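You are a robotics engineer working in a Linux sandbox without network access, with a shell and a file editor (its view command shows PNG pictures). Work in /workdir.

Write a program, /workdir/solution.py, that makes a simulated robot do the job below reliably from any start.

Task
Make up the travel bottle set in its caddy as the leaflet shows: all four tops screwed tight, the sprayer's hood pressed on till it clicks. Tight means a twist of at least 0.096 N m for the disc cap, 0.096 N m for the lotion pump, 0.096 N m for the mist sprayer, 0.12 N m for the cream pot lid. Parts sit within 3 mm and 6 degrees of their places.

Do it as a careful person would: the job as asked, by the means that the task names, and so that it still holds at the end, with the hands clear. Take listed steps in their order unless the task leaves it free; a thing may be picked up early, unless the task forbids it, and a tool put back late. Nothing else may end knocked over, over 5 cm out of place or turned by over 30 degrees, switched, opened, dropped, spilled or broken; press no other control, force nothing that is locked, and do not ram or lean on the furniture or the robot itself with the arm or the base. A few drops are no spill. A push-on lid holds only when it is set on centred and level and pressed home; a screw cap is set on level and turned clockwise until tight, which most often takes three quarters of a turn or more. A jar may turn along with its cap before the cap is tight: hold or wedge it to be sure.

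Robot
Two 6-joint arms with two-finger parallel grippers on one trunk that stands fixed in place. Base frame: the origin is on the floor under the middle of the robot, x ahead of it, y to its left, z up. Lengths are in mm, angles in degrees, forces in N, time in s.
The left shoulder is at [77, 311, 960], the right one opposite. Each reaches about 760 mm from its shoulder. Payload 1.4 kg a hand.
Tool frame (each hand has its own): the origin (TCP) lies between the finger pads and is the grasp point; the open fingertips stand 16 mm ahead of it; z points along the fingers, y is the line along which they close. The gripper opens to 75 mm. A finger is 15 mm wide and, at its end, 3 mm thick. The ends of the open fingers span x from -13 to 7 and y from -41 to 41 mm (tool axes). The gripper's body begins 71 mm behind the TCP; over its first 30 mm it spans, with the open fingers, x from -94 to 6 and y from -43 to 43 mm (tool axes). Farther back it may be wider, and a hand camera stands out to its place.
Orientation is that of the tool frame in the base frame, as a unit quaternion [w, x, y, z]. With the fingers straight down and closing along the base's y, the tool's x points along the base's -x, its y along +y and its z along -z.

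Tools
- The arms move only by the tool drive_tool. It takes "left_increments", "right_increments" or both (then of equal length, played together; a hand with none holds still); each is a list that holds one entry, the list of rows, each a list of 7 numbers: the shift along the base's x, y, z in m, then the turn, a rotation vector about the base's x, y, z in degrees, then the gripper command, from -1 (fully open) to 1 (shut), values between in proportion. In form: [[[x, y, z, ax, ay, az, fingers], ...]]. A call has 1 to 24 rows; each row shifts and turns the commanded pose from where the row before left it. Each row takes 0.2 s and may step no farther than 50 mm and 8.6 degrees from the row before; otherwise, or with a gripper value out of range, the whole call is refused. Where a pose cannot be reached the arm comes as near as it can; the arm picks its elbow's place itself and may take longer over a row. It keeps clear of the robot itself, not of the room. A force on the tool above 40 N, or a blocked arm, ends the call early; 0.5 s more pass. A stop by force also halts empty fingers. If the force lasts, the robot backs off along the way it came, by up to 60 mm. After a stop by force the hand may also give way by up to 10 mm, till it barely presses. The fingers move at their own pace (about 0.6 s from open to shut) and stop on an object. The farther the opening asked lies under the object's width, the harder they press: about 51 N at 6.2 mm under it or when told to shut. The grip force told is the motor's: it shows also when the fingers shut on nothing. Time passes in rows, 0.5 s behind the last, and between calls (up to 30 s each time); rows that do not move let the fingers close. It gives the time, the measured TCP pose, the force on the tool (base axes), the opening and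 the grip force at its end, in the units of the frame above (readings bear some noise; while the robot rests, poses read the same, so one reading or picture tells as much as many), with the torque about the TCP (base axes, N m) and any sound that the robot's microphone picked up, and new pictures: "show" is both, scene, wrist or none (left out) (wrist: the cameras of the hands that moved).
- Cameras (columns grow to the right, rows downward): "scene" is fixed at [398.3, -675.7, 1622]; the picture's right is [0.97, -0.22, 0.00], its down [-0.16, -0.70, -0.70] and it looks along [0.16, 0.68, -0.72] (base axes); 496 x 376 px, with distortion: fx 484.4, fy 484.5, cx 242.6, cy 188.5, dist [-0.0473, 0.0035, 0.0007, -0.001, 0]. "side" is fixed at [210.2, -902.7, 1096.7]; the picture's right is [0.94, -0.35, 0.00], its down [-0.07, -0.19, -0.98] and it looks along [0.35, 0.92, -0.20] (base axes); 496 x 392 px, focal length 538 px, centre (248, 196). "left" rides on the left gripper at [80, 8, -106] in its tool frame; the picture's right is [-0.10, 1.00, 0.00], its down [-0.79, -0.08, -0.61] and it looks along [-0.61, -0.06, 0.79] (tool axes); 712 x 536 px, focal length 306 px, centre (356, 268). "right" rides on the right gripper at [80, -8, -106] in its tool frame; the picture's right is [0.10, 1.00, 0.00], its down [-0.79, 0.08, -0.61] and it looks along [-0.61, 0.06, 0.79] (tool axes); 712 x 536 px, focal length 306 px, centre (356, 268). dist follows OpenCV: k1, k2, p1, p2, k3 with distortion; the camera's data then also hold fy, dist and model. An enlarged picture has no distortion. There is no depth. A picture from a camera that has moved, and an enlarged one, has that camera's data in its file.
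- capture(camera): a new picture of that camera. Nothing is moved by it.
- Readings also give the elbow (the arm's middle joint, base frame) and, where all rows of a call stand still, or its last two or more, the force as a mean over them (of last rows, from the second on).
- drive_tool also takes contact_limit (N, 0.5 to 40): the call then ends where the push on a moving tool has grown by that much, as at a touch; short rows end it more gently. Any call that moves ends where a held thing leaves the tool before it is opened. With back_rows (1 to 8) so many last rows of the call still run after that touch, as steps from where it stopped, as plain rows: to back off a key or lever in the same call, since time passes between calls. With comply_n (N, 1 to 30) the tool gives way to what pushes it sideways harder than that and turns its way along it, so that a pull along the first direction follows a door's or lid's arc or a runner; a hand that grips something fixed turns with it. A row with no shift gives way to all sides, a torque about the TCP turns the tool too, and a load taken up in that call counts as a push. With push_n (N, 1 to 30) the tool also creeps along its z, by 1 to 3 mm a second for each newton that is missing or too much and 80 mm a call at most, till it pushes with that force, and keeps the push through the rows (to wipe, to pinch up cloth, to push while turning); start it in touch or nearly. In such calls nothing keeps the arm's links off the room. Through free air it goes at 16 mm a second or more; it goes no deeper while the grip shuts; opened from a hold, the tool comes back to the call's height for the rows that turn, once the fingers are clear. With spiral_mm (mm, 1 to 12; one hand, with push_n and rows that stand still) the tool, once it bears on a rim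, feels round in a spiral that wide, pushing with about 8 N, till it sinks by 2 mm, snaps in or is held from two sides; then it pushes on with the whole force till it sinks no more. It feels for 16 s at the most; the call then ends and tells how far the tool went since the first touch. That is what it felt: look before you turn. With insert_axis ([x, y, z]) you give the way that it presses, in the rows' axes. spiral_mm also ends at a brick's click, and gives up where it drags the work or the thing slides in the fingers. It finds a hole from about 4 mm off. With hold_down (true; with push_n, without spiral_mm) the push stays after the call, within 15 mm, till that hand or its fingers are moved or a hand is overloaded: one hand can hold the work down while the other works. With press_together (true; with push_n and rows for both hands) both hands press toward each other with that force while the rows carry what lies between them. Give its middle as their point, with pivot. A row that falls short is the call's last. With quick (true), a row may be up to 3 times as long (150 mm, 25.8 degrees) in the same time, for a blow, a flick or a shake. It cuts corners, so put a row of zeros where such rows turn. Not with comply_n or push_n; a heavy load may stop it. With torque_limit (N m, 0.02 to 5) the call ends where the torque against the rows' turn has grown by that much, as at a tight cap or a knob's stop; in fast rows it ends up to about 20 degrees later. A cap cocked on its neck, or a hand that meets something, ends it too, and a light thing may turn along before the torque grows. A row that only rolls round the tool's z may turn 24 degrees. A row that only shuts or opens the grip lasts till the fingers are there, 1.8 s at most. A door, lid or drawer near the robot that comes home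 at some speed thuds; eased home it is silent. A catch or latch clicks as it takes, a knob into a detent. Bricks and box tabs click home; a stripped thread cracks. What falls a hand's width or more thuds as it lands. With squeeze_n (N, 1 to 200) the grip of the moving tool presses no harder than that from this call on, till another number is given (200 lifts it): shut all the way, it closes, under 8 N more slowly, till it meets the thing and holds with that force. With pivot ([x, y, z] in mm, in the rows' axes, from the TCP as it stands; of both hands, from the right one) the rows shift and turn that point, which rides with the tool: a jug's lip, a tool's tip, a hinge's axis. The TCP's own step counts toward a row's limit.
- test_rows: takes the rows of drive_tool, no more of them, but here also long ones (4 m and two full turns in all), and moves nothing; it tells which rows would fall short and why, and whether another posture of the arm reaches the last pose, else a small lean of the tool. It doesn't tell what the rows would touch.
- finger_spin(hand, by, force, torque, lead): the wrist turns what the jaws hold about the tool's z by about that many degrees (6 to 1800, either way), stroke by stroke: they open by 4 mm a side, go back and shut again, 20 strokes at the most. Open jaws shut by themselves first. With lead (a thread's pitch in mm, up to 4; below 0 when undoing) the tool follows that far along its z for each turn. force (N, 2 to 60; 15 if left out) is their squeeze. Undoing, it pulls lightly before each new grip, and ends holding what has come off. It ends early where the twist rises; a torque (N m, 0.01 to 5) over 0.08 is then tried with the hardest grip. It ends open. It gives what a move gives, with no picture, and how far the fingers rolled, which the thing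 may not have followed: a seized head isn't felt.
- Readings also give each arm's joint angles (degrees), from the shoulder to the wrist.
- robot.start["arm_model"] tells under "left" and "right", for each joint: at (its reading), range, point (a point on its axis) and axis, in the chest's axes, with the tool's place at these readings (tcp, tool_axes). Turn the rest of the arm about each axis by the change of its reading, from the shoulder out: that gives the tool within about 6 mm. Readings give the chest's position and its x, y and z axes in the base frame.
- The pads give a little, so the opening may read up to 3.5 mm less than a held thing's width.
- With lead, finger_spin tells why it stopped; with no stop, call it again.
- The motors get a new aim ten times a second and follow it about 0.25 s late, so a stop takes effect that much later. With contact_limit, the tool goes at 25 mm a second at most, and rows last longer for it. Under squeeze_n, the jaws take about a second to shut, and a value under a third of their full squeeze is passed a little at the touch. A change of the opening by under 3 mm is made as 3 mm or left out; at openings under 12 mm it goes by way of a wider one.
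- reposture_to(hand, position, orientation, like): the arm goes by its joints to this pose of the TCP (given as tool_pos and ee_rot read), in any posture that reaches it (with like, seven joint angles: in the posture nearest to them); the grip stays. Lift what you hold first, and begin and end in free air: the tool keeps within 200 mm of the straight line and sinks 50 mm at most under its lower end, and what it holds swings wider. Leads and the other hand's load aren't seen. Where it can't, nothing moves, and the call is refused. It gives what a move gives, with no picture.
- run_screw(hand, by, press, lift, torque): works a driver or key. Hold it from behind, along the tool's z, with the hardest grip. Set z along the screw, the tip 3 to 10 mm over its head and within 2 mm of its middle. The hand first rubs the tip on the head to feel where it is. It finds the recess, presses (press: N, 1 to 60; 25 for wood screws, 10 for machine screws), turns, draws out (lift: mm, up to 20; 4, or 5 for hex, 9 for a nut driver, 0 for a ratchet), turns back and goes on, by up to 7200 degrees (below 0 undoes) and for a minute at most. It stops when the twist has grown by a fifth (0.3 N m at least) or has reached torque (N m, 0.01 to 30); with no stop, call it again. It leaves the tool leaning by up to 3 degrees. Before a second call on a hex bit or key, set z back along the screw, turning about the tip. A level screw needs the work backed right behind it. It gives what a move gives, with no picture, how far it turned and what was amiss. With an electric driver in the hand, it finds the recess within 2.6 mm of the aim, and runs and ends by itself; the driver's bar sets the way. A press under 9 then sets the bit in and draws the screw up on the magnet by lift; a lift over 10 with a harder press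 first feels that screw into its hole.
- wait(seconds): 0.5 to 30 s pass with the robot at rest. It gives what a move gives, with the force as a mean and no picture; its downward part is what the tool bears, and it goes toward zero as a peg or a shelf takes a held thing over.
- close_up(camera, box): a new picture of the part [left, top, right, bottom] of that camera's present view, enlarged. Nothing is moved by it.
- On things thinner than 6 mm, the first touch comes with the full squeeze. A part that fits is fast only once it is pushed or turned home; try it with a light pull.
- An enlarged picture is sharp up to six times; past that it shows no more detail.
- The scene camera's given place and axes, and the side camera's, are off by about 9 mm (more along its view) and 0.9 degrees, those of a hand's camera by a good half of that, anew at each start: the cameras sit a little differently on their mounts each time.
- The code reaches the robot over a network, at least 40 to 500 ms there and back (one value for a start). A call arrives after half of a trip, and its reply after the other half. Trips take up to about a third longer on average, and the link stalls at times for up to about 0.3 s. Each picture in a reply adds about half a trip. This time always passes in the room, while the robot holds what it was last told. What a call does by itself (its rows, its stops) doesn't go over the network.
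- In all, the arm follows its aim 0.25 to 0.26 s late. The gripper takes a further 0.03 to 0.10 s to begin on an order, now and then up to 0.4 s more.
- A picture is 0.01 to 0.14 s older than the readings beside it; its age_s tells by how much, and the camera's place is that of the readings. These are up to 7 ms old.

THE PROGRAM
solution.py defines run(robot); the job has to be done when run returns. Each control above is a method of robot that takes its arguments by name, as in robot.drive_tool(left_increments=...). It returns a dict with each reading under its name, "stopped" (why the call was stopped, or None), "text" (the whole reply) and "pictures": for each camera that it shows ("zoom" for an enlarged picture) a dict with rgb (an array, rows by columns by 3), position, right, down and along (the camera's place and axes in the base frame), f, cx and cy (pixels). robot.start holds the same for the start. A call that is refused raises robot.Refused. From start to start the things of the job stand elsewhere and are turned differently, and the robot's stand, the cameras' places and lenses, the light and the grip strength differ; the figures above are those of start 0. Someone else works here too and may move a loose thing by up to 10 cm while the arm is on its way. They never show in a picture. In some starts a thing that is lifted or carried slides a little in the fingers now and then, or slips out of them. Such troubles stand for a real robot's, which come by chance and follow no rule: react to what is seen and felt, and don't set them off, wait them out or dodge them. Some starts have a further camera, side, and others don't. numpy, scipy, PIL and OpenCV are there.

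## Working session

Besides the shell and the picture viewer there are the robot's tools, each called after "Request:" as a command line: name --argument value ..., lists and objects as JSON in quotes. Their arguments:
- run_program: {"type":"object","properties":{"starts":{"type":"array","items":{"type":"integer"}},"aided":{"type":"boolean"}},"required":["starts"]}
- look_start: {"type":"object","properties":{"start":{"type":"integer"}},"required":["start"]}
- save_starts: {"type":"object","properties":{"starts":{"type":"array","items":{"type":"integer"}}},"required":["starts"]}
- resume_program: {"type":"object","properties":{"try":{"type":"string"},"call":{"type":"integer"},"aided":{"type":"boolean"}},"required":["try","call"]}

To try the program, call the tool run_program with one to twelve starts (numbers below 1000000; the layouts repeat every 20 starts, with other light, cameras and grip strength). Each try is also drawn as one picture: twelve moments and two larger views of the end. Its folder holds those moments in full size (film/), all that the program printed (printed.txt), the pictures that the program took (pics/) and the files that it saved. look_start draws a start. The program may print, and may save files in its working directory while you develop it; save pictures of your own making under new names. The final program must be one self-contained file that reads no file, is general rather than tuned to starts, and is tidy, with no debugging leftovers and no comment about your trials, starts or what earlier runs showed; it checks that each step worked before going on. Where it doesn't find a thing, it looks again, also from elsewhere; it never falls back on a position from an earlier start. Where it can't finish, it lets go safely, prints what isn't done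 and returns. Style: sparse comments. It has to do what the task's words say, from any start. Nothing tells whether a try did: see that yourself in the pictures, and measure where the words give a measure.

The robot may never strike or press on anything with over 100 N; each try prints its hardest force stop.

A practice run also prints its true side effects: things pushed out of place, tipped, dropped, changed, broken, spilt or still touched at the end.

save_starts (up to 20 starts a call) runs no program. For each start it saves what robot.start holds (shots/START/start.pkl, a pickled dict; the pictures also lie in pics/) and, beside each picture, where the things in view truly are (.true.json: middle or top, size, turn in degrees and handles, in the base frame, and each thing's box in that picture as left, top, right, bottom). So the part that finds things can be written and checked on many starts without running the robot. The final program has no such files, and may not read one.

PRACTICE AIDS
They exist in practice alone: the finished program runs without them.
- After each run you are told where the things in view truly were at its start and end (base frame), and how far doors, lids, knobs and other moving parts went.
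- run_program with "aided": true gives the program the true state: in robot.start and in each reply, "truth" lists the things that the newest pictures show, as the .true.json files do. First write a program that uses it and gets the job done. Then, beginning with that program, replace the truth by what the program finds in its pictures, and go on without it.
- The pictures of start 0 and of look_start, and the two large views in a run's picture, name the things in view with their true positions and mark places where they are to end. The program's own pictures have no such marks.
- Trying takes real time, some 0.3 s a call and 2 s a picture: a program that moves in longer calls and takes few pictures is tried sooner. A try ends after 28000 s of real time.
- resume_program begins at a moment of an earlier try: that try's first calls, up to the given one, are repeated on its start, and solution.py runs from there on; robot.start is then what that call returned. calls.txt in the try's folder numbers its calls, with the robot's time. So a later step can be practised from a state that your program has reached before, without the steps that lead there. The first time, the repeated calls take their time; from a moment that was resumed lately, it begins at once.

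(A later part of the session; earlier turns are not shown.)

```bash
cd /workdir && sed -n 308,330p src/c_vision.py; cat src/e_scene.py src/f_motion.py
```

```text
        return rate

    def aim(self, goes=1):
        """Moves the eye, within its doubt, to where colours and edges suit the scene best."""
        eye, picture, board = self.eye, self.picture, self.all[0]
        still = [t for t in self.things if eye not in t.line()]
        P, colours = [apply(board.T, rim(out)) for out in (-20, -5, 5, 20)], [0, 0, 1, 1]
        colours = [np.full(len(points), colour) for points, colour in zip(P, colours)]
        P += [apply(t.T, t.shape.spots[::3]) for t in still[1:]]
        P, colours = np.vstack(P), np.concatenate(colours + [t.shape.colours[::3] for t in still[1:]])
        shown = ~hidden(eye.camera[:3, 3], P, [s for t in self.things[1:] for s in t.solids()])
        P, colours, likeness = P[shown], colours[shown], picture.colours()
        suits = np.clip((likeness - likeness.max(0)) / 2.5, -1, 0) + 0.5
        suits[1] -= 2 * np.clip(suits[0] - suits[1], 0, 1)  # things may hide the board, but no grey lies beside it
        suits[:, self.paint()[1] == 0] = 0
        points, tangents, _, _ = self.edges(still)
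        every = 1 + len(points) // 400
        edges = self.edge_merit(points[::every], tangents[::every], eye.T[:3, 3]) if len(points) > 20 else None
        root = np.linalg.cholesky(eye.covariance()).T

        def score(draws):
            pixels, z = picture.project(eye.camera, scatter(P, eye.T[:3, 3], -draws @ root))
            colour = (suits[(colours, *picture.index(pixels))] * (picture.inside(pixels) & (z > 30))).mean(1)


# ---------------------------------------------------------------- finding things

class Scene:
    """The robot and what it knows of the things."""

    def __init__(self, robot):
        self.robot = robot
        self.left, self.right = self.arms = Arm(robot, 'left'), Arm(robot, 'right')
        self.things = [
            Thing('board', board_shape(), 180), Thing('caddy', caddy_shape(), 360), Thing('block', block_shape(), 180),
            *(Thing(colour, bottle_shape(colour), 90) for colour in ('green', 'orange', 'blue')),
            Thing('pot', pot_shape(), 90), Thing('disc', disc_shape()),
            Thing('lid', lid_shape()), Thing('hood', hood_shape()),
            Thing('sprayer', sprayer_shape()), Thing('pump', pump_shape(), 360)]
        self.named = {t.name: t for t in self.things}
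        self.board, self.caddy, self.block = self.things[:3]

    def look(self, arm, *things):
        """Takes a picture and fits the scene to it. The things named may have shifted a little."""
        view, expected = View(arm, arm.picture(), self.things), arm.T
        for thing in self.things:
            if thing.rest is not None:
                thing.local = thing.rest
        before, doubt = view.state(), arm.terms_cov.copy()
        for again in (False, True):
            view.balance()
            spread = np.sqrt(np.diag(arm.covariance()))
            if spread[:3].max() > 1.3 or spread[3:].max() > 0.35:
                view.aim(3 if spread[:3].max() > 10 or again else 1)
                view.balance()
            covariance = view.fit(expected, things)
            for thing in things:
                if thing.support > 40 and thing.match < 0.7:
                    fitted, least = view.state(), max(thing.match + 0.1, 0.68)
                    view.snap(thing)
                    other = view.fit(expected, things)
                    if thing.match > least:
                        covariance = other
                    else:
                        view.restore(fitted)
            if view.match() > (0.65 if again else 0.55):
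                for thing, (local, _, _) in zip(self.things, before[1]):
                    if thing.match < 0.5:
                        thing.local = local
                arm.learn(expected, covariance)
                return view
            say('      poor look %.2f' % view.match())
            if not again:
                ratings = view.state()[1]
                arm.loosen(1.0, 6)
            view.restore((expected, [(was[0], *rating[1:]) for was, rating in zip(before[1], ratings)]))
        arm.terms_cov = doubt
        return view

    def find_board(self):
        """Finds the grey board on the wooden table in the overhead picture. Gives whether it was found."""
        picture = Picture(self.robot.capture(camera='scene')['pictures']['scene'])
        hue = cv2.GaussianBlur(picture.tones[..., :2], (0, 0), 1.5) - WHITE[:2]
        grey = np.exp(-(hue ** 2).sum(2) / 0.04) - np.exp(-((hue - (0.27, -0.45)) ** 2).sum(2) / 0.08)

        def score(draws, out):
            nudges = np.c_[draws[:, :3], 0 * draws[:, :2], draws[:, 3]]
            total = 0
            for side in (-1, 1):
                pixels = picture.project(picture.given, scatter(rim(side * out, 30), np.zeros(3), nudges))[0]
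                total = total - side * (grey[picture.index(pixels)] * picture.inside(pixels)).mean(1) / 2
            return total
        places = grid(range(380, 780, 20), range(-400, 401, 20), range(660, 860, 40), range(-40, 41, 5))
        best = places[np.concatenate([score(part, 20) for part in np.array_split(places, 20)]).argmax()]
        best = best + seek(lambda d: score(best + d, 12) + score(best + d, 5), (15, 15, 25, 3))[0]
        say('board', best, score(best[None], 10))
        if score(best[None], 10)[0] < 0.35:
            return False
        self.board.put(upright(best[:3], best[3]), None, FIXED)
        return True

    def ground(self, places):
        """The height of the board, or of the table beside it, under the places."""
        on = (np.abs(apply(inv(self.board.T), places)[..., :2]) < BOARD[:2]).all(-1)
        return self.board.place[2] - BOARD[2] * ~on

    def search(self, views, thing):
        """Searches the views for the thing, standing anywhere. Gives whether it was found."""
        if thing.name in TUBED:
            places = apply(self.block.T, grid((0,), range(-60, 61, 2), (BLOCK_HEIGHT,)))
        else:
            step = 10 if thing in (self.caddy, self.block) else 6
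            places = apply(self.board.T, grid(range(-190, 191, step), range(-330, 331, step), (0,)))
            places[:, 2] = self.ground(places)
        for other in self.things[3:]:
            if other is not thing and other.known:
                places = places[np.linalg.norm(places - other.place, axis=1) > 20]
        reach = {'caddy': 60, 'block': 60, 'pump': 0}.get(thing.name, thing.period / 2)
        yaws = yaw_of(self.board.T) + (np.arange(-reach, reach, 10 if reach == 60 else 30) if reach else np.zeros(1))
        rates, best = [view.evidence(thing, 200) for view in views], (-1, None)
        for yaw in yaws:
            turns = np.tile(rot(UP * yaw), (len(places), 1, 1))
            gain = sum(rate(places, turns)[0] for rate in rates)
            if gain.max() > best[0]:
                best = gain.max(), upright(places[gain.argmax()], yaw)
        say('   search', thing.name, '%.2f' % best[0], apply(inv(self.board.T), best[1][:3, 3]) + (575, 25, 0))
        if best[0] < 0.4:
            return False
        thing.put(best[1], *((self.block, STANDING, TUBE) if thing.name in TUBED else ()))
        clearest = views[np.argmax([rate(best[1][None, :3, 3], best[1][None, :3, :3])[0][0] for rate in rates])]
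        clearest.snap(thing, 2.5)
        return True

    def find_nozzle(self, views):
        """Turns the pump about its axis to where it suits the views best."""
        pump = self.named['pump']
        T, rates, scores = pump.T, [view.evidence(pump, 2000) for view in views], []
        for yaw in range(0, 360, 8):
            pump.move(T @ upright((0, 0, 0), yaw))
            score = sum(rate(pump.place[None], pump.T[None, :3, :3])[0, 0] for rate in rates)
            for view in views:
                P, tangents, _, _ = view.edges([pump])
                if len(P):
                    score += view.edge_merit(P, tangents, pump.place)(np.zeros((1, 6)))[0] * len(P) / 20
            scores.append((score, pump.T))
        pump.move(max(scores, key=first)[1])

    def find_mount(self, arm):
        """Finds where the camera sits on the hand, from the outline of the fingers. Gives whether they were seen."""
        eye = Eye(arm.name, arm.mount, 6, 0.35)
        for opening in (75, 0):
            arm.fingers(opening)
            picture, expected = Picture(self.robot.capture(camera=arm.name)['pictures'][arm.name]), eye.T
            if opening:
                P = grid((6,), range(-75, 76, 2), range(-45, 40, 2))
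                hand = [(np.eye(4), solid) for solid in hand_solids(opening)]
                inside, near = (hidden(eye.T[:3, 3], P, hand, margin) for margin in (-0.1, -9))
                P, sides = P[near], np.where(inside[near], 1 / inside.sum(), -1 / (near & ~inside).sum())
                dark = -np.clip(picture.tones[..., 2], 3.9, 4.6)

                def score(shifts):
                    return dark[picture.index(picture.project(eye.T, P - shifts[:, None])[0])] @ sides
                eye.T = shifted(eye.T, seek(score, (7, 7, 7))[0])
            fingers = Thing('fingers', finger_shape(opening))
            fingers.put(np.eye(4), None, FIXED)
            eye.learn(expected, View(eye, picture, [fingers]).fit(expected, [fingers], (7, 5, 4, 3, 2, 2)))
            say('fingers', arm.name, opening, '%.2f' % fingers.match, eye.T[:3, 3])
            if fingers.match < 0.7:
                return False
        arm.mount, arm.given_mount = eye.T, inv(arm.reading) @ picture.given
        return True


# ---------------------------------------------------------------- moving among the things

PAD_CORNER = np.array([6.7, 0.0, 16.0])
# Where a hand looks at the board from: x, y, z, heading and tilt.
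LOOKOUTS = (((-165, 130, 230, -20, 12), (-60, 150, 200, -20, 18), (-130, 60, 190, 5, 30)),
            ((-190, 20, 220, 0, 20), (-110, 240, 200, -45, 25), (-20, 70, 200, -15, 40)))


def grip_pose(place, heading, tilt, height, past):
    """The tool's pose with the pads' lowest corner so high over a place, and so far past it."""
    R = hand_turn(heading, tilt)
    return pose(place + height * UP + past * rot(UP * heading)[:, 0] - R @ PAD_CORNER, R)


def ahead(T):
    """The level direction in which a hand points."""
    return rot(UP * heading_of(T))[:, 0]


def inward(arm, T):
    """The level direction from a pose to the arm's shoulder."""
    return unit((arm.shoulder - T[:3, 3]) * (1, 1, 0))


def drawn_back(arm, T, distances):
    """The pose, then the pose drawn back along the hand and toward the shoulder by each distance."""
    return [T] + [shifted(T, far * way) for far in distances for way in (-ahead(T), inward(arm, T))]


class Mover(Scene):

    def extent(self, arm, T, opening=None, load=True):
        """Points all over the hand, and over what it holds, at a pose."""
        P = arm.points(opening)
        if arm.held and load:
            tube = grid((0,), (0,), range(-int(TUBE) * (arm.held.name in TUBED), 1, 6))
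            P = np.vstack([P, apply(arm.held.local, np.vstack([arm.held.shape.spots, arm.held.shape.corners, tube]))])
        return apply(T, P)

    def clearance(self, arm, T, opening=None, load=True):
        """The least gap between the hand, with what it holds, and anything else."""
        P = self.extent(arm, T, opening, load)
        least = min(40.0, P[:, 2].min() - self.board.place[2] + BOARD[2])
        for thing in self.things:
            if thing.known and arm not in thing.line():
                Q = apply(inv(thing.T), P)
                Q = Q[((Q > thing.shape.corners.min(0) - least) & (Q < thing.shape.corners.max(0) + least)).all(1)]
                if len(Q):
                    least = min([least] + [solid.distance(Q).min() for solid in thing.shape.solids])
        return least

    def ease(self, arm, poses, opening):
        """How comfortably the hand, without its load, takes these poses; below 0 it cannot."""
        ease = 10.0
        for T in poses:
            ease = min(ease, arm.room(T) - 3)
            if ease >= 0:
                ease = min(ease, 3 * (self.clearance(arm, T, opening, load=False) - 2))
            if ease < 0:
                break
        return ease

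    def access(self, arm, T, opening):
        """How comfortably the open hand gets to a pose and away, and the pose that it comes from."""
        ease, back = self.ease(arm, [T], opening), -ahead(T)
        shifts = -55 * T[:3, 2], 45 * UP + 20 * back, 55 * back + 15 * UP, 55 * UP, 50 * UP + 15 * inward(arm, T)
        best = (-99, shifted(T, shifts[0]))
        for k, shift in enumerate(shifts):
            if ease - k / 2 > best[0]:
                way = self.ease(arm, between(T, shifted(T, shift), 12), opening)
                best = max(best, (min(ease, way) - k / 2, shifted(T, shift)), key=first)
        return best

    def raised(self, arm, T, height):
        """The pose moved up, and back as far as the reach asks, till hand and load are so high over the board."""
        lift = max(0.0, self.board.place[2] + height - self.extent(arm, T)[:, 2].min())
        return max(drawn_back(arm, shifted(T, lift * UP), range(20, 161, 20)), key=lambda P: min(arm.room(P), 3))

    def route(self, arm, goal, straight):
        """A short clear way to the goal: straight if that is allowed, or up, across and down."""
        stops, top = [arm.T, goal], max(arm.T[2, 3], goal[2, 3])
        ends = [(T[:3, 3], self.clearance(arm, T) - 1.5, arm.room(T) - 1) for T in stops]
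        ways = [(0, (0, 1))] * straight
        for lift in (0, 15, 30, 50, 75, 100, 130):
            k = len(stops)
            for T in stops[:2]:
                stops += drawn_back(arm, shifted(T, (top + lift - T[2, 3]) * UP), (40, 90, 150))
            ways += [(1 + lift + 12 * (i + j), (0, k + i, k + 7 + j, 1)) for i in range(7) for j in range(7)]

        @cache
        def leg(i, j, margin):
            """The steps from stop to stop, or None. Near its ends a way may be as cramped as they are."""
            path = between(stops[i], stops[j]) if norm(gap(stops[i], stops[j])) > 1 else []
            for T in path[::-3] + path:
                needs = np.min([(margin, 0)] + [np.add(least, 0.15 * norm(T[:3, 3] - end)) for end, *least in ends], 0)
                if self.clearance(arm, T) < needs[0] or arm.room(T) < needs[1]:
                    return None
            return path
        for margin, (_, way) in product((14, 7, 2), sorted(ways)):
            legs = list(zip(way, way[1:]))
            if all(leg(i, j, margin) is not None for i, j in legs[::2] + legs[1::2]):
                return [T for i, j in legs for T in leg(i, j, margin)]
        raise Trouble(f'no clear way for the {arm.name} arm')

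    def travel(self, arm, goal, straight=True):
        path = self.route(arm, goal, straight)
        if path:
            arm.glide(path)

    def park(self, arm):
        goal = pose(arm.shoulder + (310, 70 * arm.sign, 20), hand_turn(0, 60))
        if norm(gap(goal, arm.T)) > 40:
            self.travel(arm, goal, straight=False)

    def make_way(self, arm):
        self.park(self.right if arm is self.left else self.left)

    def calibrate(self):
        """Finds each camera's seat on its hand, and the board."""
        stands = ((330, 60, 30, 70), (270, 130, 60, 85), (330, 0, 70, 50))

        def go(arm, x, y, z, tilt):
            arm.glide(between(arm.T, pose(arm.shoulder + (x, y * arm.sign, z), hand_turn(0, tilt)), 30, 6))
        for arm in self.arms:
            if not any(go(arm, *stand) or self.find_mount(arm) for stand in stands):
                raise Trouble(f"the {arm.name} hand's fingers were not seen")
        for stand in stands[1:] + stands[:1]:
            if self.find_board():
                return
            for arm in self.arms:
                go(arm, *stand)
        raise Trouble('the board was not found')

    def overview(self, lookouts):
        """Views of the whole board, by both hands."""
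        views = []
        for arm in sorted(self.arms, key=lambda arm: abs(arm.T[1, 3])):
            self.make_way(arm)
            for x, y, z, heading, tilt in lookouts:
                place = apply(self.board.T, (x, y * arm.sign, z))
                self.travel(arm, self.raised(arm, pose(place, hand_turn(heading * arm.sign, tilt)), 150), False)
                views.append(self.look(arm).freeze())
        return views

    def review(self, views):
        """Forgets the things that the views do not show where they are taken to be."""
        totals = {thing: np.zeros(4) for thing in views[0].things[1:]}
        for view in views:
            view.fit(view.eye.T, totals)
            for thing, total in totals.items():
                shown, share = view.share(thing)
                total += shown, shown * share, thing.support, thing.support * thing.match
        say('   review', *['%s %.2f/%.1f %.2f/%d' % (t.name, v[1] / (v[0] + .01), v[0], v[3] / (v[2] + 1), v[2]) for t, v in totals.items()])
        for thing, (shown, gain, support, hits) in totals.items():
            colour, edges = (gain + 0.1) / (shown + 0.5), (hits + 30) / (support + 50)
            if thing.known and (edges < 0.35 if thing.rest is not None else edges + colour / 2 < 0.6):
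                thing.lose()

    def survey(self):
        """Finds all things that are not where they were last seen."""
        views = []
        for lookouts in LOOKOUTS:
            views += self.overview(lookouts)
            self.review(views)
            for thing in self.things[1:]:
                if thing.local is None and (thing.name not in TUBED or self.block.known):
                    if self.search(views, thing) and thing.name == 'pump':
                        self.find_nozzle(views)
            self.review(views)
            missing = [thing.name for thing in self.things if not thing.known]
            if not missing:
                return
        raise Trouble('not found: ' + ', '.join(missing))
```

```bash
cd /workdir && cat src/g_handle.py
```

```text
# ---------------------------------------------------------------- taking, carrying and setting down

class Grip(NamedTuple):
    height: float  # of the pads' corner, over the thing's origin
    past: float  # how far that corner reaches past the thing's axis
    width: float
    opening: float
    squeeze: float


GRIPS = {'green': Grip(42, 8, 34, 58, 30), 'orange': Grip(42, 8, 34, 58, 30), 'blue': Grip(42, 8, 34, 58, 30),
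         'pot': Grip(27, 8, 42, 62, 30), 'disc': Grip(4, 2, 25.5, 46, 20), 'lid': Grip(4, 2, 42, 58, 20),
         'pump': Grip(4, 0, 26, 50, 20), 'sprayer': Grip(4, 2, 26, 46, 20), 'hood': Grip(9, 2, 26, 46, 8)}
TILTS = (50, 56, 44, 62, 38, 70, 30, 76, 20)
HEADINGS = np.arange(-112, 113, 4)


def downward(force):
    return np.array([0, 0, -force, 0, 0, 0.0])


class Spot(NamedTuple):
    """A place on a base. A thing has to come straight down to it by its depth, at a multiple of its step in yaw.

    With a drop, the thing is let go that high over the place.
    """
    base: Thing
    offset: np.ndarray
    depth: float
    step: float = 4
    drop: float = 0

    def pose(self, yaw, height=0.0):
        return self.base.T @ upright(self.offset + height * UP, yaw)


class Handler(Mover):

    def watch(self, arm, *things, least=0.45):
        """Looks, and makes sure that the things are where they are taken to be."""
        view = self.look(arm, *things)
        for thing in things:
            if thing.support > 60 and thing.match < least and view.share(thing)[1] < 0.35:
                say('      share', thing.name, '%.2f %.2f match %.2f' % (*view.share(thing), thing.match))
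                raise Trouble(f'the {thing.name} is not where it was')
        return view

    def hold_pose(self, thing, heading, tilt):
        grip = GRIPS[thing.name]
        if thing.period == 90:
            heading += wrap(yaw_of(thing.T) - heading, 90)
        return grip_pose(thing.place, heading, tilt, grip.height, grip.past)

    def closes_freely(self, thing, T):
        """Whether the fingers miss the pump's nozzle as they close."""
        if thing.name != 'pump':
            return True
        fingers = np.vstack([solid.skin(2)[0] for solid in hand_solids(26)[:4:2]])
        return thing.shape.solids[-1].distance(apply(inv(thing.T) @ T, fingers)).min() > 2

    def pick(self, arm, thing, tilt):
        """The best heading from which to take the thing at this tilt: (ease, heading)."""
        headings = wrap(yaw_of(thing.T), 90) + np.array([-90, 0, 90]) if thing.period == 90 else HEADINGS[::2]
        best, opening, rise = (-1.0, 0), GRIPS[thing.name].opening, (thing.depth + 12) * UP
        poses = [self.hold_pose(thing, heading, tilt) for heading in headings]
        rated = [(self.ease(arm, [T, shifted(T, rise)], opening), heading, T) for heading, T in zip(headings, poses)]
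        for ease, heading, T in sorted(rated, key=lambda r: abs(r[1]) / 100 - r[0]):
            if ease > best[0] + 1 and self.closes_freely(thing, T):
                best = max(best, (min(ease, self.access(arm, T, opening)[0]), heading), key=first)
        return best

    def landing(self, arm, thing, local, spot):
        """The best yaw for the thing, held like this, at the spot: (ease, yaw). Tops get room to turn clockwise."""
        opening, best, was = GRIPS[thing.name].opening, (-1.0, 0), (thing.local, thing.parent)
        thing.parent = None
        for yaw in np.arange(0, 360, spot.step):
            thing.local = spot.pose(yaw, spot.drop)
            T = thing.local @ inv(local)
            if abs(heading_of(T)) < 115:
                ease = self.ease(arm, [T, shifted(T, (max(spot.depth - spot.drop, 0) + 12) * UP)], opening)
                bonus = 0.01 * heading_of(T) if spot.base in self.things[3:] else -0.01 * abs(heading_of(T))
                if ease >= 0 and min(ease, 5) + bonus > best[0]:
                    ease = min(ease, self.access(arm, T, opening)[0])
                    if ease >= 0:
                        best = max(best, (max(0, min(ease, 5) + bonus), yaw), key=first)
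        thing.local, thing.parent = was
        return best

    def plan(self, thing, spot):
        """The arm, heading and tilt with which the thing can be taken to the spot, or None."""
        best = (-9, None)
        for tilt, arm in product(TILTS, self.arms):
            cost = abs(tilt - TILTS[0]) / 8
            ease, heading = self.pick(arm, thing, tilt) if 4 - cost > best[0] else (-1, 0)
            if ease >= 0:
                ease = min(ease, self.landing(arm, thing, inv(self.hold_pose(thing, heading, tilt)) @ thing.T, spot)[0])
            if ease >= 0:
                best = max(best, (min(ease, 4) - cost, (arm, heading, tilt)), key=first)
        return best[1]

    def free_spots(self, thing):
        """Spots on the front of the board with nothing near, the most open first."""
        others = np.vstack([apply(inv(self.board.T) @ t.T, t.shape.spots) for t in self.things[1:]
                            if t.known and thing not in t.line()])
        places = grid(range(-110, 1, 25), range(-200, 201, 25), (0,))
        room = np.array([np.linalg.norm(others[:, :2] - place[:2], axis=1).min() for place in places])
        merit = np.minimum(room, 75) - 0.1 * np.linalg.norm(places - (-70, 25, 0), axis=1)
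        return [Spot(self.board, places[k], 0, 15) for k in np.argsort(-merit) if room[k] > 45][:14]

    def relay(self, thing, spot):
        """A free spot from which the thing can be taken to the spot, and the plan for getting it there."""
        for stop in self.free_spots(thing) if thing.name not in TUBED else ():
            was = thing.local, thing.parent
            thing.local, thing.parent = stop.pose(0), None
            onward = self.plan(thing, spot)
            thing.local, thing.parent = was
            plan = onward and self.plan(thing, stop)
            if plan:
                return stop, plan
        raise Trouble(f'no way to bring the {thing.name} to its place')

    def approach(self, arm, thing, heading, tilt):
        """Brings the open fingers round the thing, looking at it on the way."""
        opening = GRIPS[thing.name].opening

        def stand():
            return self.access(arm, self.hold_pose(thing, heading, tilt), opening)[1]
        self.make_way(arm)
        arm.fingers(opening)
        above = self.raised(arm, stand(), thing.shape.corners[:, 2].max() + 10)
        self.travel(arm, above, straight=False)
        self.watch(arm, *thing.line()[::-1], least=0.45 if thing.parent else 0.6)
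        if norm(gap(stand(), arm.T)) > 12:
            self.travel(arm, stand())
            self.watch(arm, thing)
        arm.glide(between(arm.T, self.hold_pose(thing, heading, tilt), 10, 3))
        self.watch(arm, thing)
        arm.settle(self.hold_pose(thing, heading, tilt))

    def close_on(self, arm, thing, squeeze):
        """Shuts the fingers on the thing, anew if the hand has strayed meanwhile."""
        goal, grip = arm.T, GRIPS[thing.name]
        for last in (False, False, True):
            arm.fingers(0, squeeze)
            if not self.grips(arm, thing):
                raise Trouble(f'the fingers did not close on the {thing.name}')
            say('      closed', thing.name, arm.opening, gap(arm.T, goal))
            if last or norm(gap(arm.T, goal)[:3]) < 4:
                return
            self.open(arm, thing)
            arm.settle(goal)

    @staticmethod
    def grips(arm, thing):
        return -5 < arm.opening - GRIPS[thing.name].width < 3

    @staticmethod
    def open(arm, thing):
        arm.relax()
        arm.fingers(GRIPS[thing.name].opening)
        arm.held = None

    def take(self, thing, arm, heading, tilt):
        """Grips the thing and lifts it free. The pads centre it and square it up."""
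        self.approach(arm, thing, heading, tilt)
        self.close_on(arm, thing, GRIPS[thing.name].squeeze)
        if thing.parent is self.block:
            self.holes[thing] = Spot(self.block, thing.local[:3, 3], TUBE)
        local = inv(arm.T) @ thing.T
        axis = unit(local[:3, 2] * (1, 0, 1))
        level = np.c_[np.cross((0, 1, 0), axis), (0, 1, 0), axis]
        yaw = yaw_of(level.T @ local[:3, :3])
        yaw -= wrap(yaw, 90) * (thing.period == 90)
        thing.seat(arm, pose(local[:3, 3] * (1, 0, 1), level @ rot(UP * yaw)), GRIPPED)
        arm.held = thing
        arm.glide(between(arm.T, shifted(arm.T, (thing.depth + 12) * UP), 8))

    def check_hold(self, arm, *things):
        """Looks at the things and at what the hand holds. Gives whether that has slid in the fingers."""
        thing = arm.held
        if not self.grips(arm, thing):
            raise Trouble(f'the {thing.name} has slipped out of the fingers')
        view, middle = self.watch(arm, *things), pose(thing.shape.middle)
        held, best = view.state(), (thing.match + 0.1, None)
        if thing.match > 0.8 and norm(gap(thing.local @ middle, thing.rest @ middle)) < 2:
            return False
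        if thing.match > 0.8:
            best = (thing.match - 0.03, None)
        thing.slack = SLIPPED
        for turn in (None, 0, 18, -18):
            if best[1] is None or best[0] < 0.85:
                if turn is not None:
                    thing.local = turn_about(np.zeros(3), (0, turn, 0)) @ thing.rest
                    view.snap(thing, 1.3)
                view.fit(arm.T, ())
                say('      hold', thing.name, turn, 'match %.2f -> %.2f' % (held[1][self.things.index(thing)][1], thing.match), gap(thing.local @ middle, thing.rest @ middle))
                if thing.match > max(best[0], 0.68) and thing.support > 40:
                    best = (thing.match, thing.local)
                view.restore(held)
        thing.slack = GRIPPED
        if best[1] is None or norm(gap(best[1] @ middle, thing.rest @ middle)) < 2.5:
            return False
        say('SLID', thing.name, gap(best[1] @ middle, thing.rest @ middle))
        thing.seat(arm, best[1], GRIPPED)
        return True

    def sink(self, arm, goal, force, lowest=-9):
        """Lowers the hand through goal(height) till it bears the force, and eases off. Gives the height reached."""
        def height():
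            return arm.T[2, 3] - goal(0)[2, 3]
        aim, push = height(), 0
        while push < force and height() > lowest:
            before = height()
            if push or before - aim > 4:
                aim, push = before, max(push + 1.5, 3)
            else:
                aim -= 4
            if arm.follow([goal(aim)], [downward(push)]):
                raise Trouble(f'the {arm.name} arm was stopped on its way down')
            say('      sink %.1f aim %.1f' % (height(), aim), gap(arm.T, goal(height())), push)
            if push and before - height() > 2.5:
                aim, push = height(), 0
        arm.relax()
        return height()

    def deliver(self, arm, spot):
        """Lowers the held thing onto the spot. Gives False where it cannot get there as it is held."""
        thing = arm.held
        bases = [t for t in spot.base.line()[::-1] if t is not self.board]
        aims = [0, 0, 2, -2, 3.5, -3.5]  # a camera is least sure along its view, so later tries differ along it

        def goal(height):
            T = spot.pose(yaw, height) @ inv(thing.local)
            return shifted(T, aims[0] * ahead(T))

        def stays_at(height):
            if norm(gap(goal(height), arm.T)) > 15:
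                self.travel(arm, goal(height))
            else:
                arm.settle(goal(height), tries=2)
            return not self.check_hold(arm, *bases)
        for _ in range(10):
            ease, yaw = self.landing(arm, thing, thing.local, spot)
            if ease < 0:
                return False
            top = max(spot.depth, spot.drop)
            if not (stays_at(top + 12) and stays_at(top + 5)):
                continue
            arm.settle(goal(top + 3))
            height = 0
            if spot.depth > 40:
                height = self.sink(arm, goal, 1, spot.depth - 10)
                if height < spot.depth - 10:
                    arm.glide(between(arm.T, goal(max(spot.drop, 22)), 6))
                    if spot.drop == 0 and self.check_hold(arm, *bases):
                        arm.glide(between(arm.T, shifted(arm.T, (spot.depth - 10) * UP), 8))
                        continue
                    arm.settle(goal(max(spot.drop, 18)))
                    height = 0
            if not height and spot.drop:
                arm.settle(goal(spot.drop))
            elif not height:
                height = self.sink(arm, goal, 4)
            say('   landed', thing.name, '%.1f' % height, aims[0])
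            if not self.grips(arm, thing):
                raise Trouble(f'the {thing.name} has slipped out of the fingers')
            if height < 3.2:
                return True
            arm.glide(between(arm.T, shifted(arm.T, (spot.depth + 10 - height) * UP), 8))
            aims.append(aims.pop(0))
        raise Trouble(f'the {thing.name} does not go down into its place')

    def withdraw(self, arm):
        arm.glide(between(arm.T, self.access(arm, arm.T, arm.opening)[1], 10))

    def set_down(self, arm, *stops):
        """Stands the held thing on the board, or in its hole in the block, to be gripped anew."""
        thing = arm.held
        spots = [self.holes[thing]] if thing.name in TUBED else [*stops, *self.free_spots(thing)]
        drops = (0, 8, 18, 30) if thing.name in TUBED else (0, 4, 8)
        spot = next((spot for drop in drops for spot in spots if self.deliver(arm, spot._replace(drop=drop))), None)
        if spot is None:
            raise Trouble(f'no place to set the {thing.name} down')
        self.open(arm, thing)
        yaw = yaw_of(thing.T)
        if thing.name in TUBED:
            thing.put(upright(spot.pose(0)[:3, 3], yaw), self.block, STANDING, TUBE)
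        else:
            thing.put(upright((*thing.place[:2], self.board.place[2]), yaw))
        self.withdraw(arm)
        self.watch(arm, thing)

    def bring(self, thing, spot):
        """Takes the thing, unless a hand has it, and lowers it onto the spot. Gives the arm, which still holds it."""
        for _ in range(6):
            arm, stop = thing.parent, spot
            if arm not in self.arms:
                plan = self.plan(thing, spot)
                if not plan:
                    stop, plan = self.relay(thing, spot)
                arm = plan[0]
                say('PLAN', thing.name, arm.name, plan[1:], stop.base.name, stop.offset)
                self.take(thing, *plan)
                self.check_hold(arm)
            self.make_way(arm)
            if stop is spot and self.deliver(arm, spot):
                thing.depth = spot.depth
                return arm
            self.set_down(arm, *[stop] * (stop is not spot))
        raise Trouble(f'the {thing.name} could not be brought to its place')

    def retreat(self, arm):
        """Gets the hand, with what it still holds, up and out from among the things."""
        if arm.held and not self.grips(arm, arm.held):
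            say('DROPPED', arm.held.name)
            arm.held.lose()
            arm.held = None
        arm.relax()
        if arm.held:
            lifts = [shifted(arm.T, lift * UP) for lift in range(0, 81, 10)]
            arm.glide(between(arm.T, next((T for T in lifts if self.clearance(arm, T) > 8), lifts[-1]), 8))
        elif self.clearance(arm, arm.T) < 15:
            if arm.grip == 0 and arm.opening > 5:
                arm.fingers(arm.opening + 18)
            self.withdraw(arm)
        self.travel(arm, self.raised(arm, arm.T, 130), straight=False)
```

```bash
cd /workdir && cat src/h_job.py; cat tools/dev.py tools/full.py tools/build.sh tools/dump.py tools/st.py tools/rep.py tools/sm.sh
```

```text
# ---------------------------------------------------------------- the job

class Thread(NamedTuple):
    flask: str
    start: float  # the top's height on the flask when it is set on
    depth: float
    tilt: float  # of the hand that turns it
    tight: float  # N m


THREADS = {'disc': Thread('green', 82.8, 6, 50, 0.096), 'pump': Thread('orange', 82.8, 6 + TUBE, 60, 0.096),
           'sprayer': Thread('blue', 82.8, 6 + TUBE, 50, 0.096), 'lid': Thread('pot', 45, 6, 50, 0.12)}
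PITCH = 3.0
HOOD_SET, HOOD_HOME = 18.4, 17.4  # heights on the sprayer
STEPS = ('green', 'orange', 'blue', 'pot', 'disc', 'pump', 'sprayer', 'hood', 'lid')


class Job(Handler):

    def __init__(self, robot):
        super().__init__(robot)
        self.holes, self.done = {}, set()

    def seat(self, thing):
        """Puts a bottle or the pot into its pocket."""
        y, _, top = POCKETS[thing.name]
        if thing.parent is not self.caddy:
            spot = Spot(self.caddy, np.array([0, y, CADDY_FLOOR]), top - CADDY_FLOOR, 90)
            arm = self.bring(thing, spot)
            self.open(arm, thing)
            thing.seat(self.caddy, upright(spot.offset), SEATED)
            self.withdraw(arm)
            self.watch(arm, self.caddy, thing)

    def swing(self, top):
        """The arm, the tilt and the run of headings that give the longest stroke on the top."""
        best = (0, None)
        for tilt, arm in product(TILTS[:6], self.arms):
            run = []
            for heading in HEADINGS:
                clear = self.ease(arm, [self.hold_pose(top, heading, tilt)], GRIPS[top.name].opening) > 2
                run = run + [heading] if clear else []
                best = max(best, (4 * len(run) - 2 * abs(tilt - THREADS[top.name].tilt), (arm, tilt, run)), key=first)
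        if best[0] < 8:
            raise Trouble(f'no room to turn the {top.name}')
        return best[1]

    def stroke(self, arm, top, readings):
        """Turns the held top clockwise as far as the hand has room. Gives the angle, and whether it is tight.

        The twist is read against the usual reading of earlier strokes. Twice the least twist means
        that the thread is at its end; a lesser one that lasts means that the caddy turns along.
        """
        start, axis, least = arm.T, top.parent.place, THREADS[top.name].tight
        turned, twists, tight = 0, [0, 0], False

        def goal(angle):
            return shifted(turn_about(axis, -angle * UP) @ start, -PITCH * angle / 360 * UP)
        while not tight:
            step = 2.5 if max(twists[-2:]) > 0.07 or len(twists) < 4 else 15
            angles = list(takewhile(lambda angle: self.ease(arm, [goal(angle)], GRIPS[top.name].opening) >= 0,
                                    turned + np.arange(2.5, step + 1, 2.5)))
            if not angles:
                break
            turned, path = angles[-1], [goal(angle) for angle in angles[::-2][::-1]]
            if arm.follow(path, [downward(2)] * len(path)):
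                raise Trouble(f'the {arm.name} arm was stopped while turning the {top.name}')
            twists.append(arm.twist - np.median(readings))
            if twists[-1] < 0.08:
                readings.append(arm.twist)
            lasting = min(twists[-14:]) > 0.06 and np.median(twists[-14:]) > least + 0.03
            tight = lasting or np.mean(twists[-2:]) > least + 0.11
        say('   stroke', top.name, turned, np.array(twists[2:]), 'base %.2f' % np.median(readings), arm.opening)
        self.open(arm, top)
        top.seat(top.parent, nudged(top.local, (0, 0, -PITCH * turned / 360, 0, 0, -turned)), THREADED)
        return turned, tight

    def regrip(self, top, arm, tilt, run):
        """Grips the top at the start of the swing."""
        heading = next((h for h in run[:0:-1] if self.closes_freely(top, self.hold_pose(top, h, tilt))), None)
        if heading is None:
            raise Trouble(f'no grip on the {top.name}')
        if norm(arm.T[:3, 3] - top.place) > 45:
            self.approach(arm, top, heading, tilt)
        else:
            headings = np.linspace(heading_of(arm.T), heading, 2 + int(abs(heading - heading_of(arm.T)) / 7))[1:]
            arm.glide([self.hold_pose(top, h, tilt) for h in headings])
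            self.watch(arm, self.caddy, top)
            arm.settle(self.hold_pose(top, heading, tilt))
        top.rest = upright(top.local[2, 3] * UP, yaw_of(top.local))
        say('   height %.1f' % top.local[2, 3], 'yaw %.0f' % yaw_of(top.local), 'caddy', self.caddy.place, '%.1f' % yaw_of(self.caddy.T))
        self.close_on(arm, top, 40)

    def screw(self, top):
        """Sets a top on its flask and screws it on, till a fresh grip finds it tight as well."""
        thread = THREADS[top.name]
        flask, readings, total, tight = self.named[thread.flask], [0.05] * 3, 0, False
        if top.parent is not flask:
            arm = self.bring(top, Spot(flask, thread.start * UP, thread.depth))
            save_state(self, top.name + '_on')
            top.seat(flask, upright(thread.start * UP, yaw_of(inv(flask.T) @ top.T)), THREADED)
            arm.held = None
            total = self.stroke(arm, top, readings)[0]
            self.withdraw(arm)
            self.watch(arm, *top.line()[::-1])
        arm, tilt, run = self.swing(top)
        say('SWING', arm.name, tilt, run[0], run[-1])
        for _ in range(60):
            self.regrip(top, arm, tilt, run)
            was_tight, (turned, tight) = tight, self.stroke(arm, top, readings)
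            total += turned
            if tight and was_tight or total > 1200:
                break
        self.withdraw(arm)
        self.watch(arm, *top.line()[::-1])
        say('TIGHT', top.name, tight, total, 'height %.1f' % top.local[2, 3], 'caddy', self.caddy.place, yaw_of(self.caddy.T))
        if not tight or top.local[2, 3] > thread.start - 1.5:
            raise Trouble(f'the {top.name} does not screw down')

    def cover(self, hood):
        """Sets the hood on the sprayer and presses it home."""
        sprayer = self.named['sprayer']
        if hood.parent is not sprayer:
            arm = self.bring(hood, Spot(sprayer, HOOD_SET * UP, 36.2 - HOOD_SET))
            self.open(arm, hood)
            hood.seat(sprayer, upright(HOOD_SET * UP), PERCHED)
            self.withdraw(arm)
            self.watch(arm, self.caddy, hood)
            save_state(self, 'hood_on')
        self.press(hood)

    def press(self, hood):
        """Presses on the middle of the hood with the shut fingertips, harder each time, till it clicks."""
        def goal(height, heading, tilt):
            return grip_pose(hood.place, heading, tilt, hood.shape.corners[:, 2].max() + height, 0)

        def merit(arm, heading, tilt):
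            ease = self.ease(arm, [goal(height, heading, tilt) for height in (4, 20)], 0)
            bearing = np.degrees(np.arctan2(*(hood.place - arm.shoulder)[1::-1]))
            return min(ease, 4) - tilt / 3 - abs(heading - bearing) / 5 - 100 * (ease < 1)
        arm, *stance = best = max(product(self.arms, HEADINGS, range(30, 71, 4)), key=lambda choice: merit(*choice))
        if merit(*best) < -99:
            raise Trouble('the hood is out of reach')
        say('PRESS', arm.name, stance)
        self.make_way(arm)
        arm.fingers(0, 20)
        push = np.r_[0.08 * ahead(goal(0, *stance)) - UP, 0, 0, 0]
        for force in (17, 20, 23, 26):
            self.travel(arm, goal(14, *stance))
            self.watch(arm, self.caddy, hood)
            say('   hood', hood.local[:3, 3], lean_of(hood.T))
            arm.settle(goal(4, *stance))
            touch = goal(self.sink(arm, lambda height: goal(height, *stance), 3) - 0.5, *stance)
            forces = [*np.linspace(0, force, 10)[1:], *[force] * 4, *np.linspace(force, 0, 6)[1:]]
            arm.follow([touch] * len(forces), [f * push for f in forces])
            clicked = 'snap' in arm.heard or 'click' in arm.heard
            say('   press', force, gap(arm.T, touch), arm.heard)
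            arm.glide(between(arm.T, goal(14, *stance), 8))
            if clicked:
                hood.seat(hood.parent, upright(HOOD_HOME * UP), PERCHED)
                self.withdraw(arm)
                self.watch(arm, self.caddy, hood)
                say('HOOD', hood.local[:3, 3], lean_of(hood.T))
                return
        raise Trouble('the hood does not click')

    def attempt(self, name):
        """Does a step. After a trouble it backs off, looks everything over, and goes on from what it finds."""
        step = self.seat if name in POCKETS else self.screw if name in THREADS else self.cover
        for tries_left in range(4, -1, -1):
            try:
                step(self.named[name])
                self.done.add(name)
                save_state(self, name)
                return
            except Trouble as trouble:
                say('TROUBLE', name, trouble)
                if not tries_left:
                    raise
            for arm in self.arms:
                self.retreat(arm)
            self.survey()

    def work(self):
        self.calibrate()
        self.survey()
        for name in STEPS:
            self.attempt(name)

    def stand_down(self):
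        """Sets down whatever a hand holds, and takes the hands away."""
        for arm in self.arms if self.board.known else ():
            try:
                self.retreat(arm)
                if arm.held:
                    self.set_down(arm)
                self.park(arm)
            except Trouble as trouble:
                print(f'The {arm.name} hand is not clear: {trouble}.')


def run(robot):
    job = Job(robot)
    try:
        job.work()
    except (Trouble, robot.Refused) as trouble:
        print(f'Stopped: {trouble}.')
    job.stand_down()
    undone = [name for name in STEPS if name not in job.done]
    print('Not done: ' + ', '.join(undone) + '.' if undone else 'The set is made up.')


# ================================================================ dev hooks
import pickle, time, os, traceback, sys
np.set_printoptions(precision=2, suppress=True, linewidth=220)
exec(open('/workdir/tools/draw.py').read())
LOG = open('log.txt', 'w')
def say(*a): print(*a, file=LOG, flush=True)
_print = print
def print(*a, **k):
    _print(*a, **k)
    if 'file' not in k: _print('PRINT', *a, file=LOG, flush=True)
class Spy:
    def __init__(s, robot):
        s.r, s.start, s.Refused, s.n, s.t = robot, robot.start, robot.Refused, 0, 0; s.truth = None
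        s.f = open('calls.pkl', 'wb'); s.keep('start', {}, robot.start)
    def keep(s, name, k, r):
        r = dict(r); r['pictures'] = {c: {a: b for a, b in p.items() if a != 'rgb'} for c, p in (r.get('pictures') or {}).items()}
        pickle.dump((name, k, r), s.f); s.f.flush()
    def __getattr__(s, name):
        def call(**k):
            r = getattr(s.r, name)(**k); s.n += 1; s.keep(name, k, r); s.t = r.get('time', s.t); s.truth = r.get('truth')
            extra = {a: b for a, b in r.items() if a not in s.start and a not in ('truth','stops so far','taken') and 'mean force' not in a and 'joints allow' not in a and b}
            if r.get('stopped') or (extra and name not in('capture','close_up')): say('  #%d' % s.n, name, 'stopped:', r.get('stopped'), extra)
            return r
        return call
TRUE=dict(green='green refill bottle',orange='orange refill bottle',blue='blue refill bottle',pot='pink cream pot',disc='disc cap',pump='lotion pump',sprayer='mist sprayer',hood='sprayer hood',lid='cream pot lid',caddy='bottle caddy')
_look = Scene.look
def look(self, eye, *things, **k):
    T0, before = eye.T, {t: t.T for t in self.things if t.known}; t0 = time.time()
    v = _look(self, eye, *things, **k); n = self.robot.n
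    say('#%d t=%.0f look %s innov' % (n, self.robot.t, eye.name), gap(eye.T, T0), 'all %.2f' % v.match(), ' '.join('%s:%.2f/%d%s' % (t.name, t.match, t.support, gap(t.T, before[t]).round(1) if t in things or t.parent is eye else '') for t in v.things if t.support and (t in things or t.match < .6 or t.parent is eye or t is self.board)), '%.1fs' % (time.time() - t0))
    tr=getattr(self.robot,'truth',None) or []; tr=tr['things'] if isinstance(tr,dict) else tr
    for t in v.things:
        for d in tr:
            if d['name']==TRUE.get(t.name) and (t in things or t.parent is eye):
                B=pose((575,25,748))@inv(self.board.T)@t.T; mid=t.shape.middle*(t.name not in('pump','sprayer'))+(t.name in('pump','sprayer'))*np.array([0,0,-12.])
                say('      %s est-true'%t.name,(apply(B,mid)-d['centre']).round(1),'lean %.1f/%s'%(lean_of(B),d.get('tilt')),'yaw %.0f/%s'%(yaw_of(B),d.get('yaw')),d.get('foot_top_z'))
    os.makedirs('ov', exist_ok=True)
    cv2.imwrite('ov/%03d.jpg' % n, overlay(v)[:, :, ::-1], [1, 85])
    return v
Scene.look = look
def save_state(S, tag):
    pickle.dump(dict(n=S.robot.n, things={t.name: (t.local, t.parent and t.parent.name, t.slack, t.rest, t.depth) for t in S.things},
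        arms={a.name: {k: (v if k != 'held' else v and v.name) for k, v in vars(a).items() if k not in ('robot', 'reply')} for a in S.arms},
        done=S.done, holes={t.name: h.offset for t, h in S.holes.items()}), open('state_%s.pkl' % tag, 'wb'))
    say('STATE', tag, 'call', S.robot.n)
def load_state(S, path):
    d = pickle.load(open(path, 'rb')); nodes = {**S.named, 'left': S.left, 'right': S.right, None: None}
    for k, (l, p, sl, r, dp) in d['things'].items(): t = S.named[k]; t.local, t.parent, t.slack, t.rest, t.depth = l, nodes[p], sl, r, dp
    for a in S.arms: vars(a).update(d['arms'][a.name]); a.held = nodes[a.held]
    S.done = d['done']; S.holes = {S.named[k]: Spot(S.block, o, TUBE) for k, o in d['holes'].items()}
def guarded(f):
    def run(robot):
        try: f(Spy(robot))
        except Exception: say(traceback.format_exc()); print(traceback.format_exc()[-200:])
    return run
def resume(robot,cls,run,tag,base=None):
    g={}; src=open('/workdir/tools/rep.py').read(); exec('import glob,pickle,os,cv2\n'+src[src.index('def calls'):],g)
    S=cls(g['Replay']('/workdir/runs/'+(base or run))); load_state(S,'/workdir/runs/%s/state_%s.pkl'%(run,tag)); S.robot=robot
    for a in S.arms: a.robot=robot
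    robot.n=pickle.load(open('/workdir/runs/%s/state_%s.pkl'%(run,tag),'rb'))['n']
    return S
run = guarded(run)
#!/bin/bash
# usage: build.sh [extra files...]  -> solution.py
cd /workdir; cat src/[a-h]_*.py "$@" > solution.py; python -c "import ast;ast.parse(open('solution.py').read())"
"""replay a run with its own solution.py, dumping the state before each look"""
import sys,os,pickle,glob,cv2
RUN='/workdir/runs/'+sys.argv[1]
src=open(RUN+'/solution.py').read(); src=src[:src.index('# ================================================================ dev hooks')]
exec(src)
s=open('/workdir/tools/rep.py').read(); exec(s[s.index('def calls'):])
say=save_state=lambda *a:None
OUT=open(RUN+'/looks.pkl','wb')
_look=Scene.look
def look(S,arm,*things):
    pickle.dump(dict(n=S.robot.n,arm=arm.name,named=[t.name for t in things],things={t.name:(t.local,t.parent and t.parent.name,t.slack,t.rest,t.depth) for t in S.things},
        arms={a.name:{k:(v if k!='held' else v and v.name) for k,v in vars(a).items() if k not in('robot','reply')} for a in S.arms},done=S.done,holes={t.name:h.offset for t,h in S.holes.items()}),OUT); OUT.flush()
    return _look(S,arm,*things)
Scene.look=look
R=Replay(RUN)
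try: run_=Job(R); run_.work()
except Exception as e: print(sys.argv[1],'ended',R.n,len(R.C),repr(e)[:100])
"""load a saved state offline"""
from rep import *
import rep
_g=vars(rep)
def say(*a): pass
rep.say=say; rep.save_state=lambda *a:None
def load(run,tag,cls=None):
    S=(cls or Job)(Replay('/workdir/runs/'+run)); d=pickle.load(open('/workdir/runs/%s/state_%s.pkl'%(run,tag),'rb')); nodes={**S.named,'left':S.left,'right':S.right,None:None}
    for k,(l,p,sl,r,dp) in d['things'].items(): t=S.named[k]; t.local,t.parent,t.slack,t.rest,t.depth=l,nodes[p],sl,r,dp
    for a in S.arms: vars(a).update(d['arms'][a.name]); a.held=nodes[a.held]
    S.done=d['done']; S.holes={S.named[k]:Spot(S.block,o,TUBE) for k,o in d['holes'].items()}; S.robot.n=d['n']
    return S
"""offline helpers: from rep import *"""
import glob,pickle,os,sys,time
for _f in sorted(glob.glob('/workdir/src/[a-h]_*.py')): exec(compile(open(_f).read(),_f,'exec'))
exec(open('/workdir/tools/draw.py').read())
np.set_printoptions(precision=2, suppress=True, linewidth=220)
def calls(p):
    f=open(p,'rb')
    while 1:
        try: yield pickle.load(f)
        except EOFError: return
class Replay:
    Refused=RuntimeError
    def __init__(s,run):
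        s.run=run; s.C=list(calls(run+'/calls.pkl')); s.n=0; s.t=0; s.files={}; seen={}
        for i,(name,k,r) in enumerate(s.C):
            for c in r['pictures']:
                fs=sorted(glob.glob('%s/pics/*_%s*.png'%(run,c)),key=lambda f:int(os.path.basename(f).split('_')[0])); s.files[i,c]=fs[seen.get(c,0)] if seen.get(c,0)<len(fs) else None; seen[c]=seen.get(c,0)+1
        s.start=s.get(0)
    def get(s,i):
        r=dict(s.C[i][2]); r['pictures']={c:dict(p,rgb=cv2.imread(s.files[i,c])[:,:,::-1].copy()) for c,p in r['pictures'].items()}; return r
    def __getattr__(s,name):
        def call(**k):
            s.n+=1; assert s.C[s.n][0]==name,(s.n,name,s.C[s.n][0]); return s.get(s.n)
        return call
#!/bin/bash
# summary of a run: sm.sh NNN [extra regex]
for d in /workdir/runs/$1_start*; do echo "== $d $(tail -1 $d/calls.txt 2>/dev/null)"; grep -E "PRINT|TROUBLE|DROPPED|TIGHT|HOOD|stopped: [a-z]|Trouble:|Error|SLID${2:+|$2}" $d/log.txt | sed 's/np.float64//g; s/np.int64//g' | cut -c1-${W:-190}; done
```

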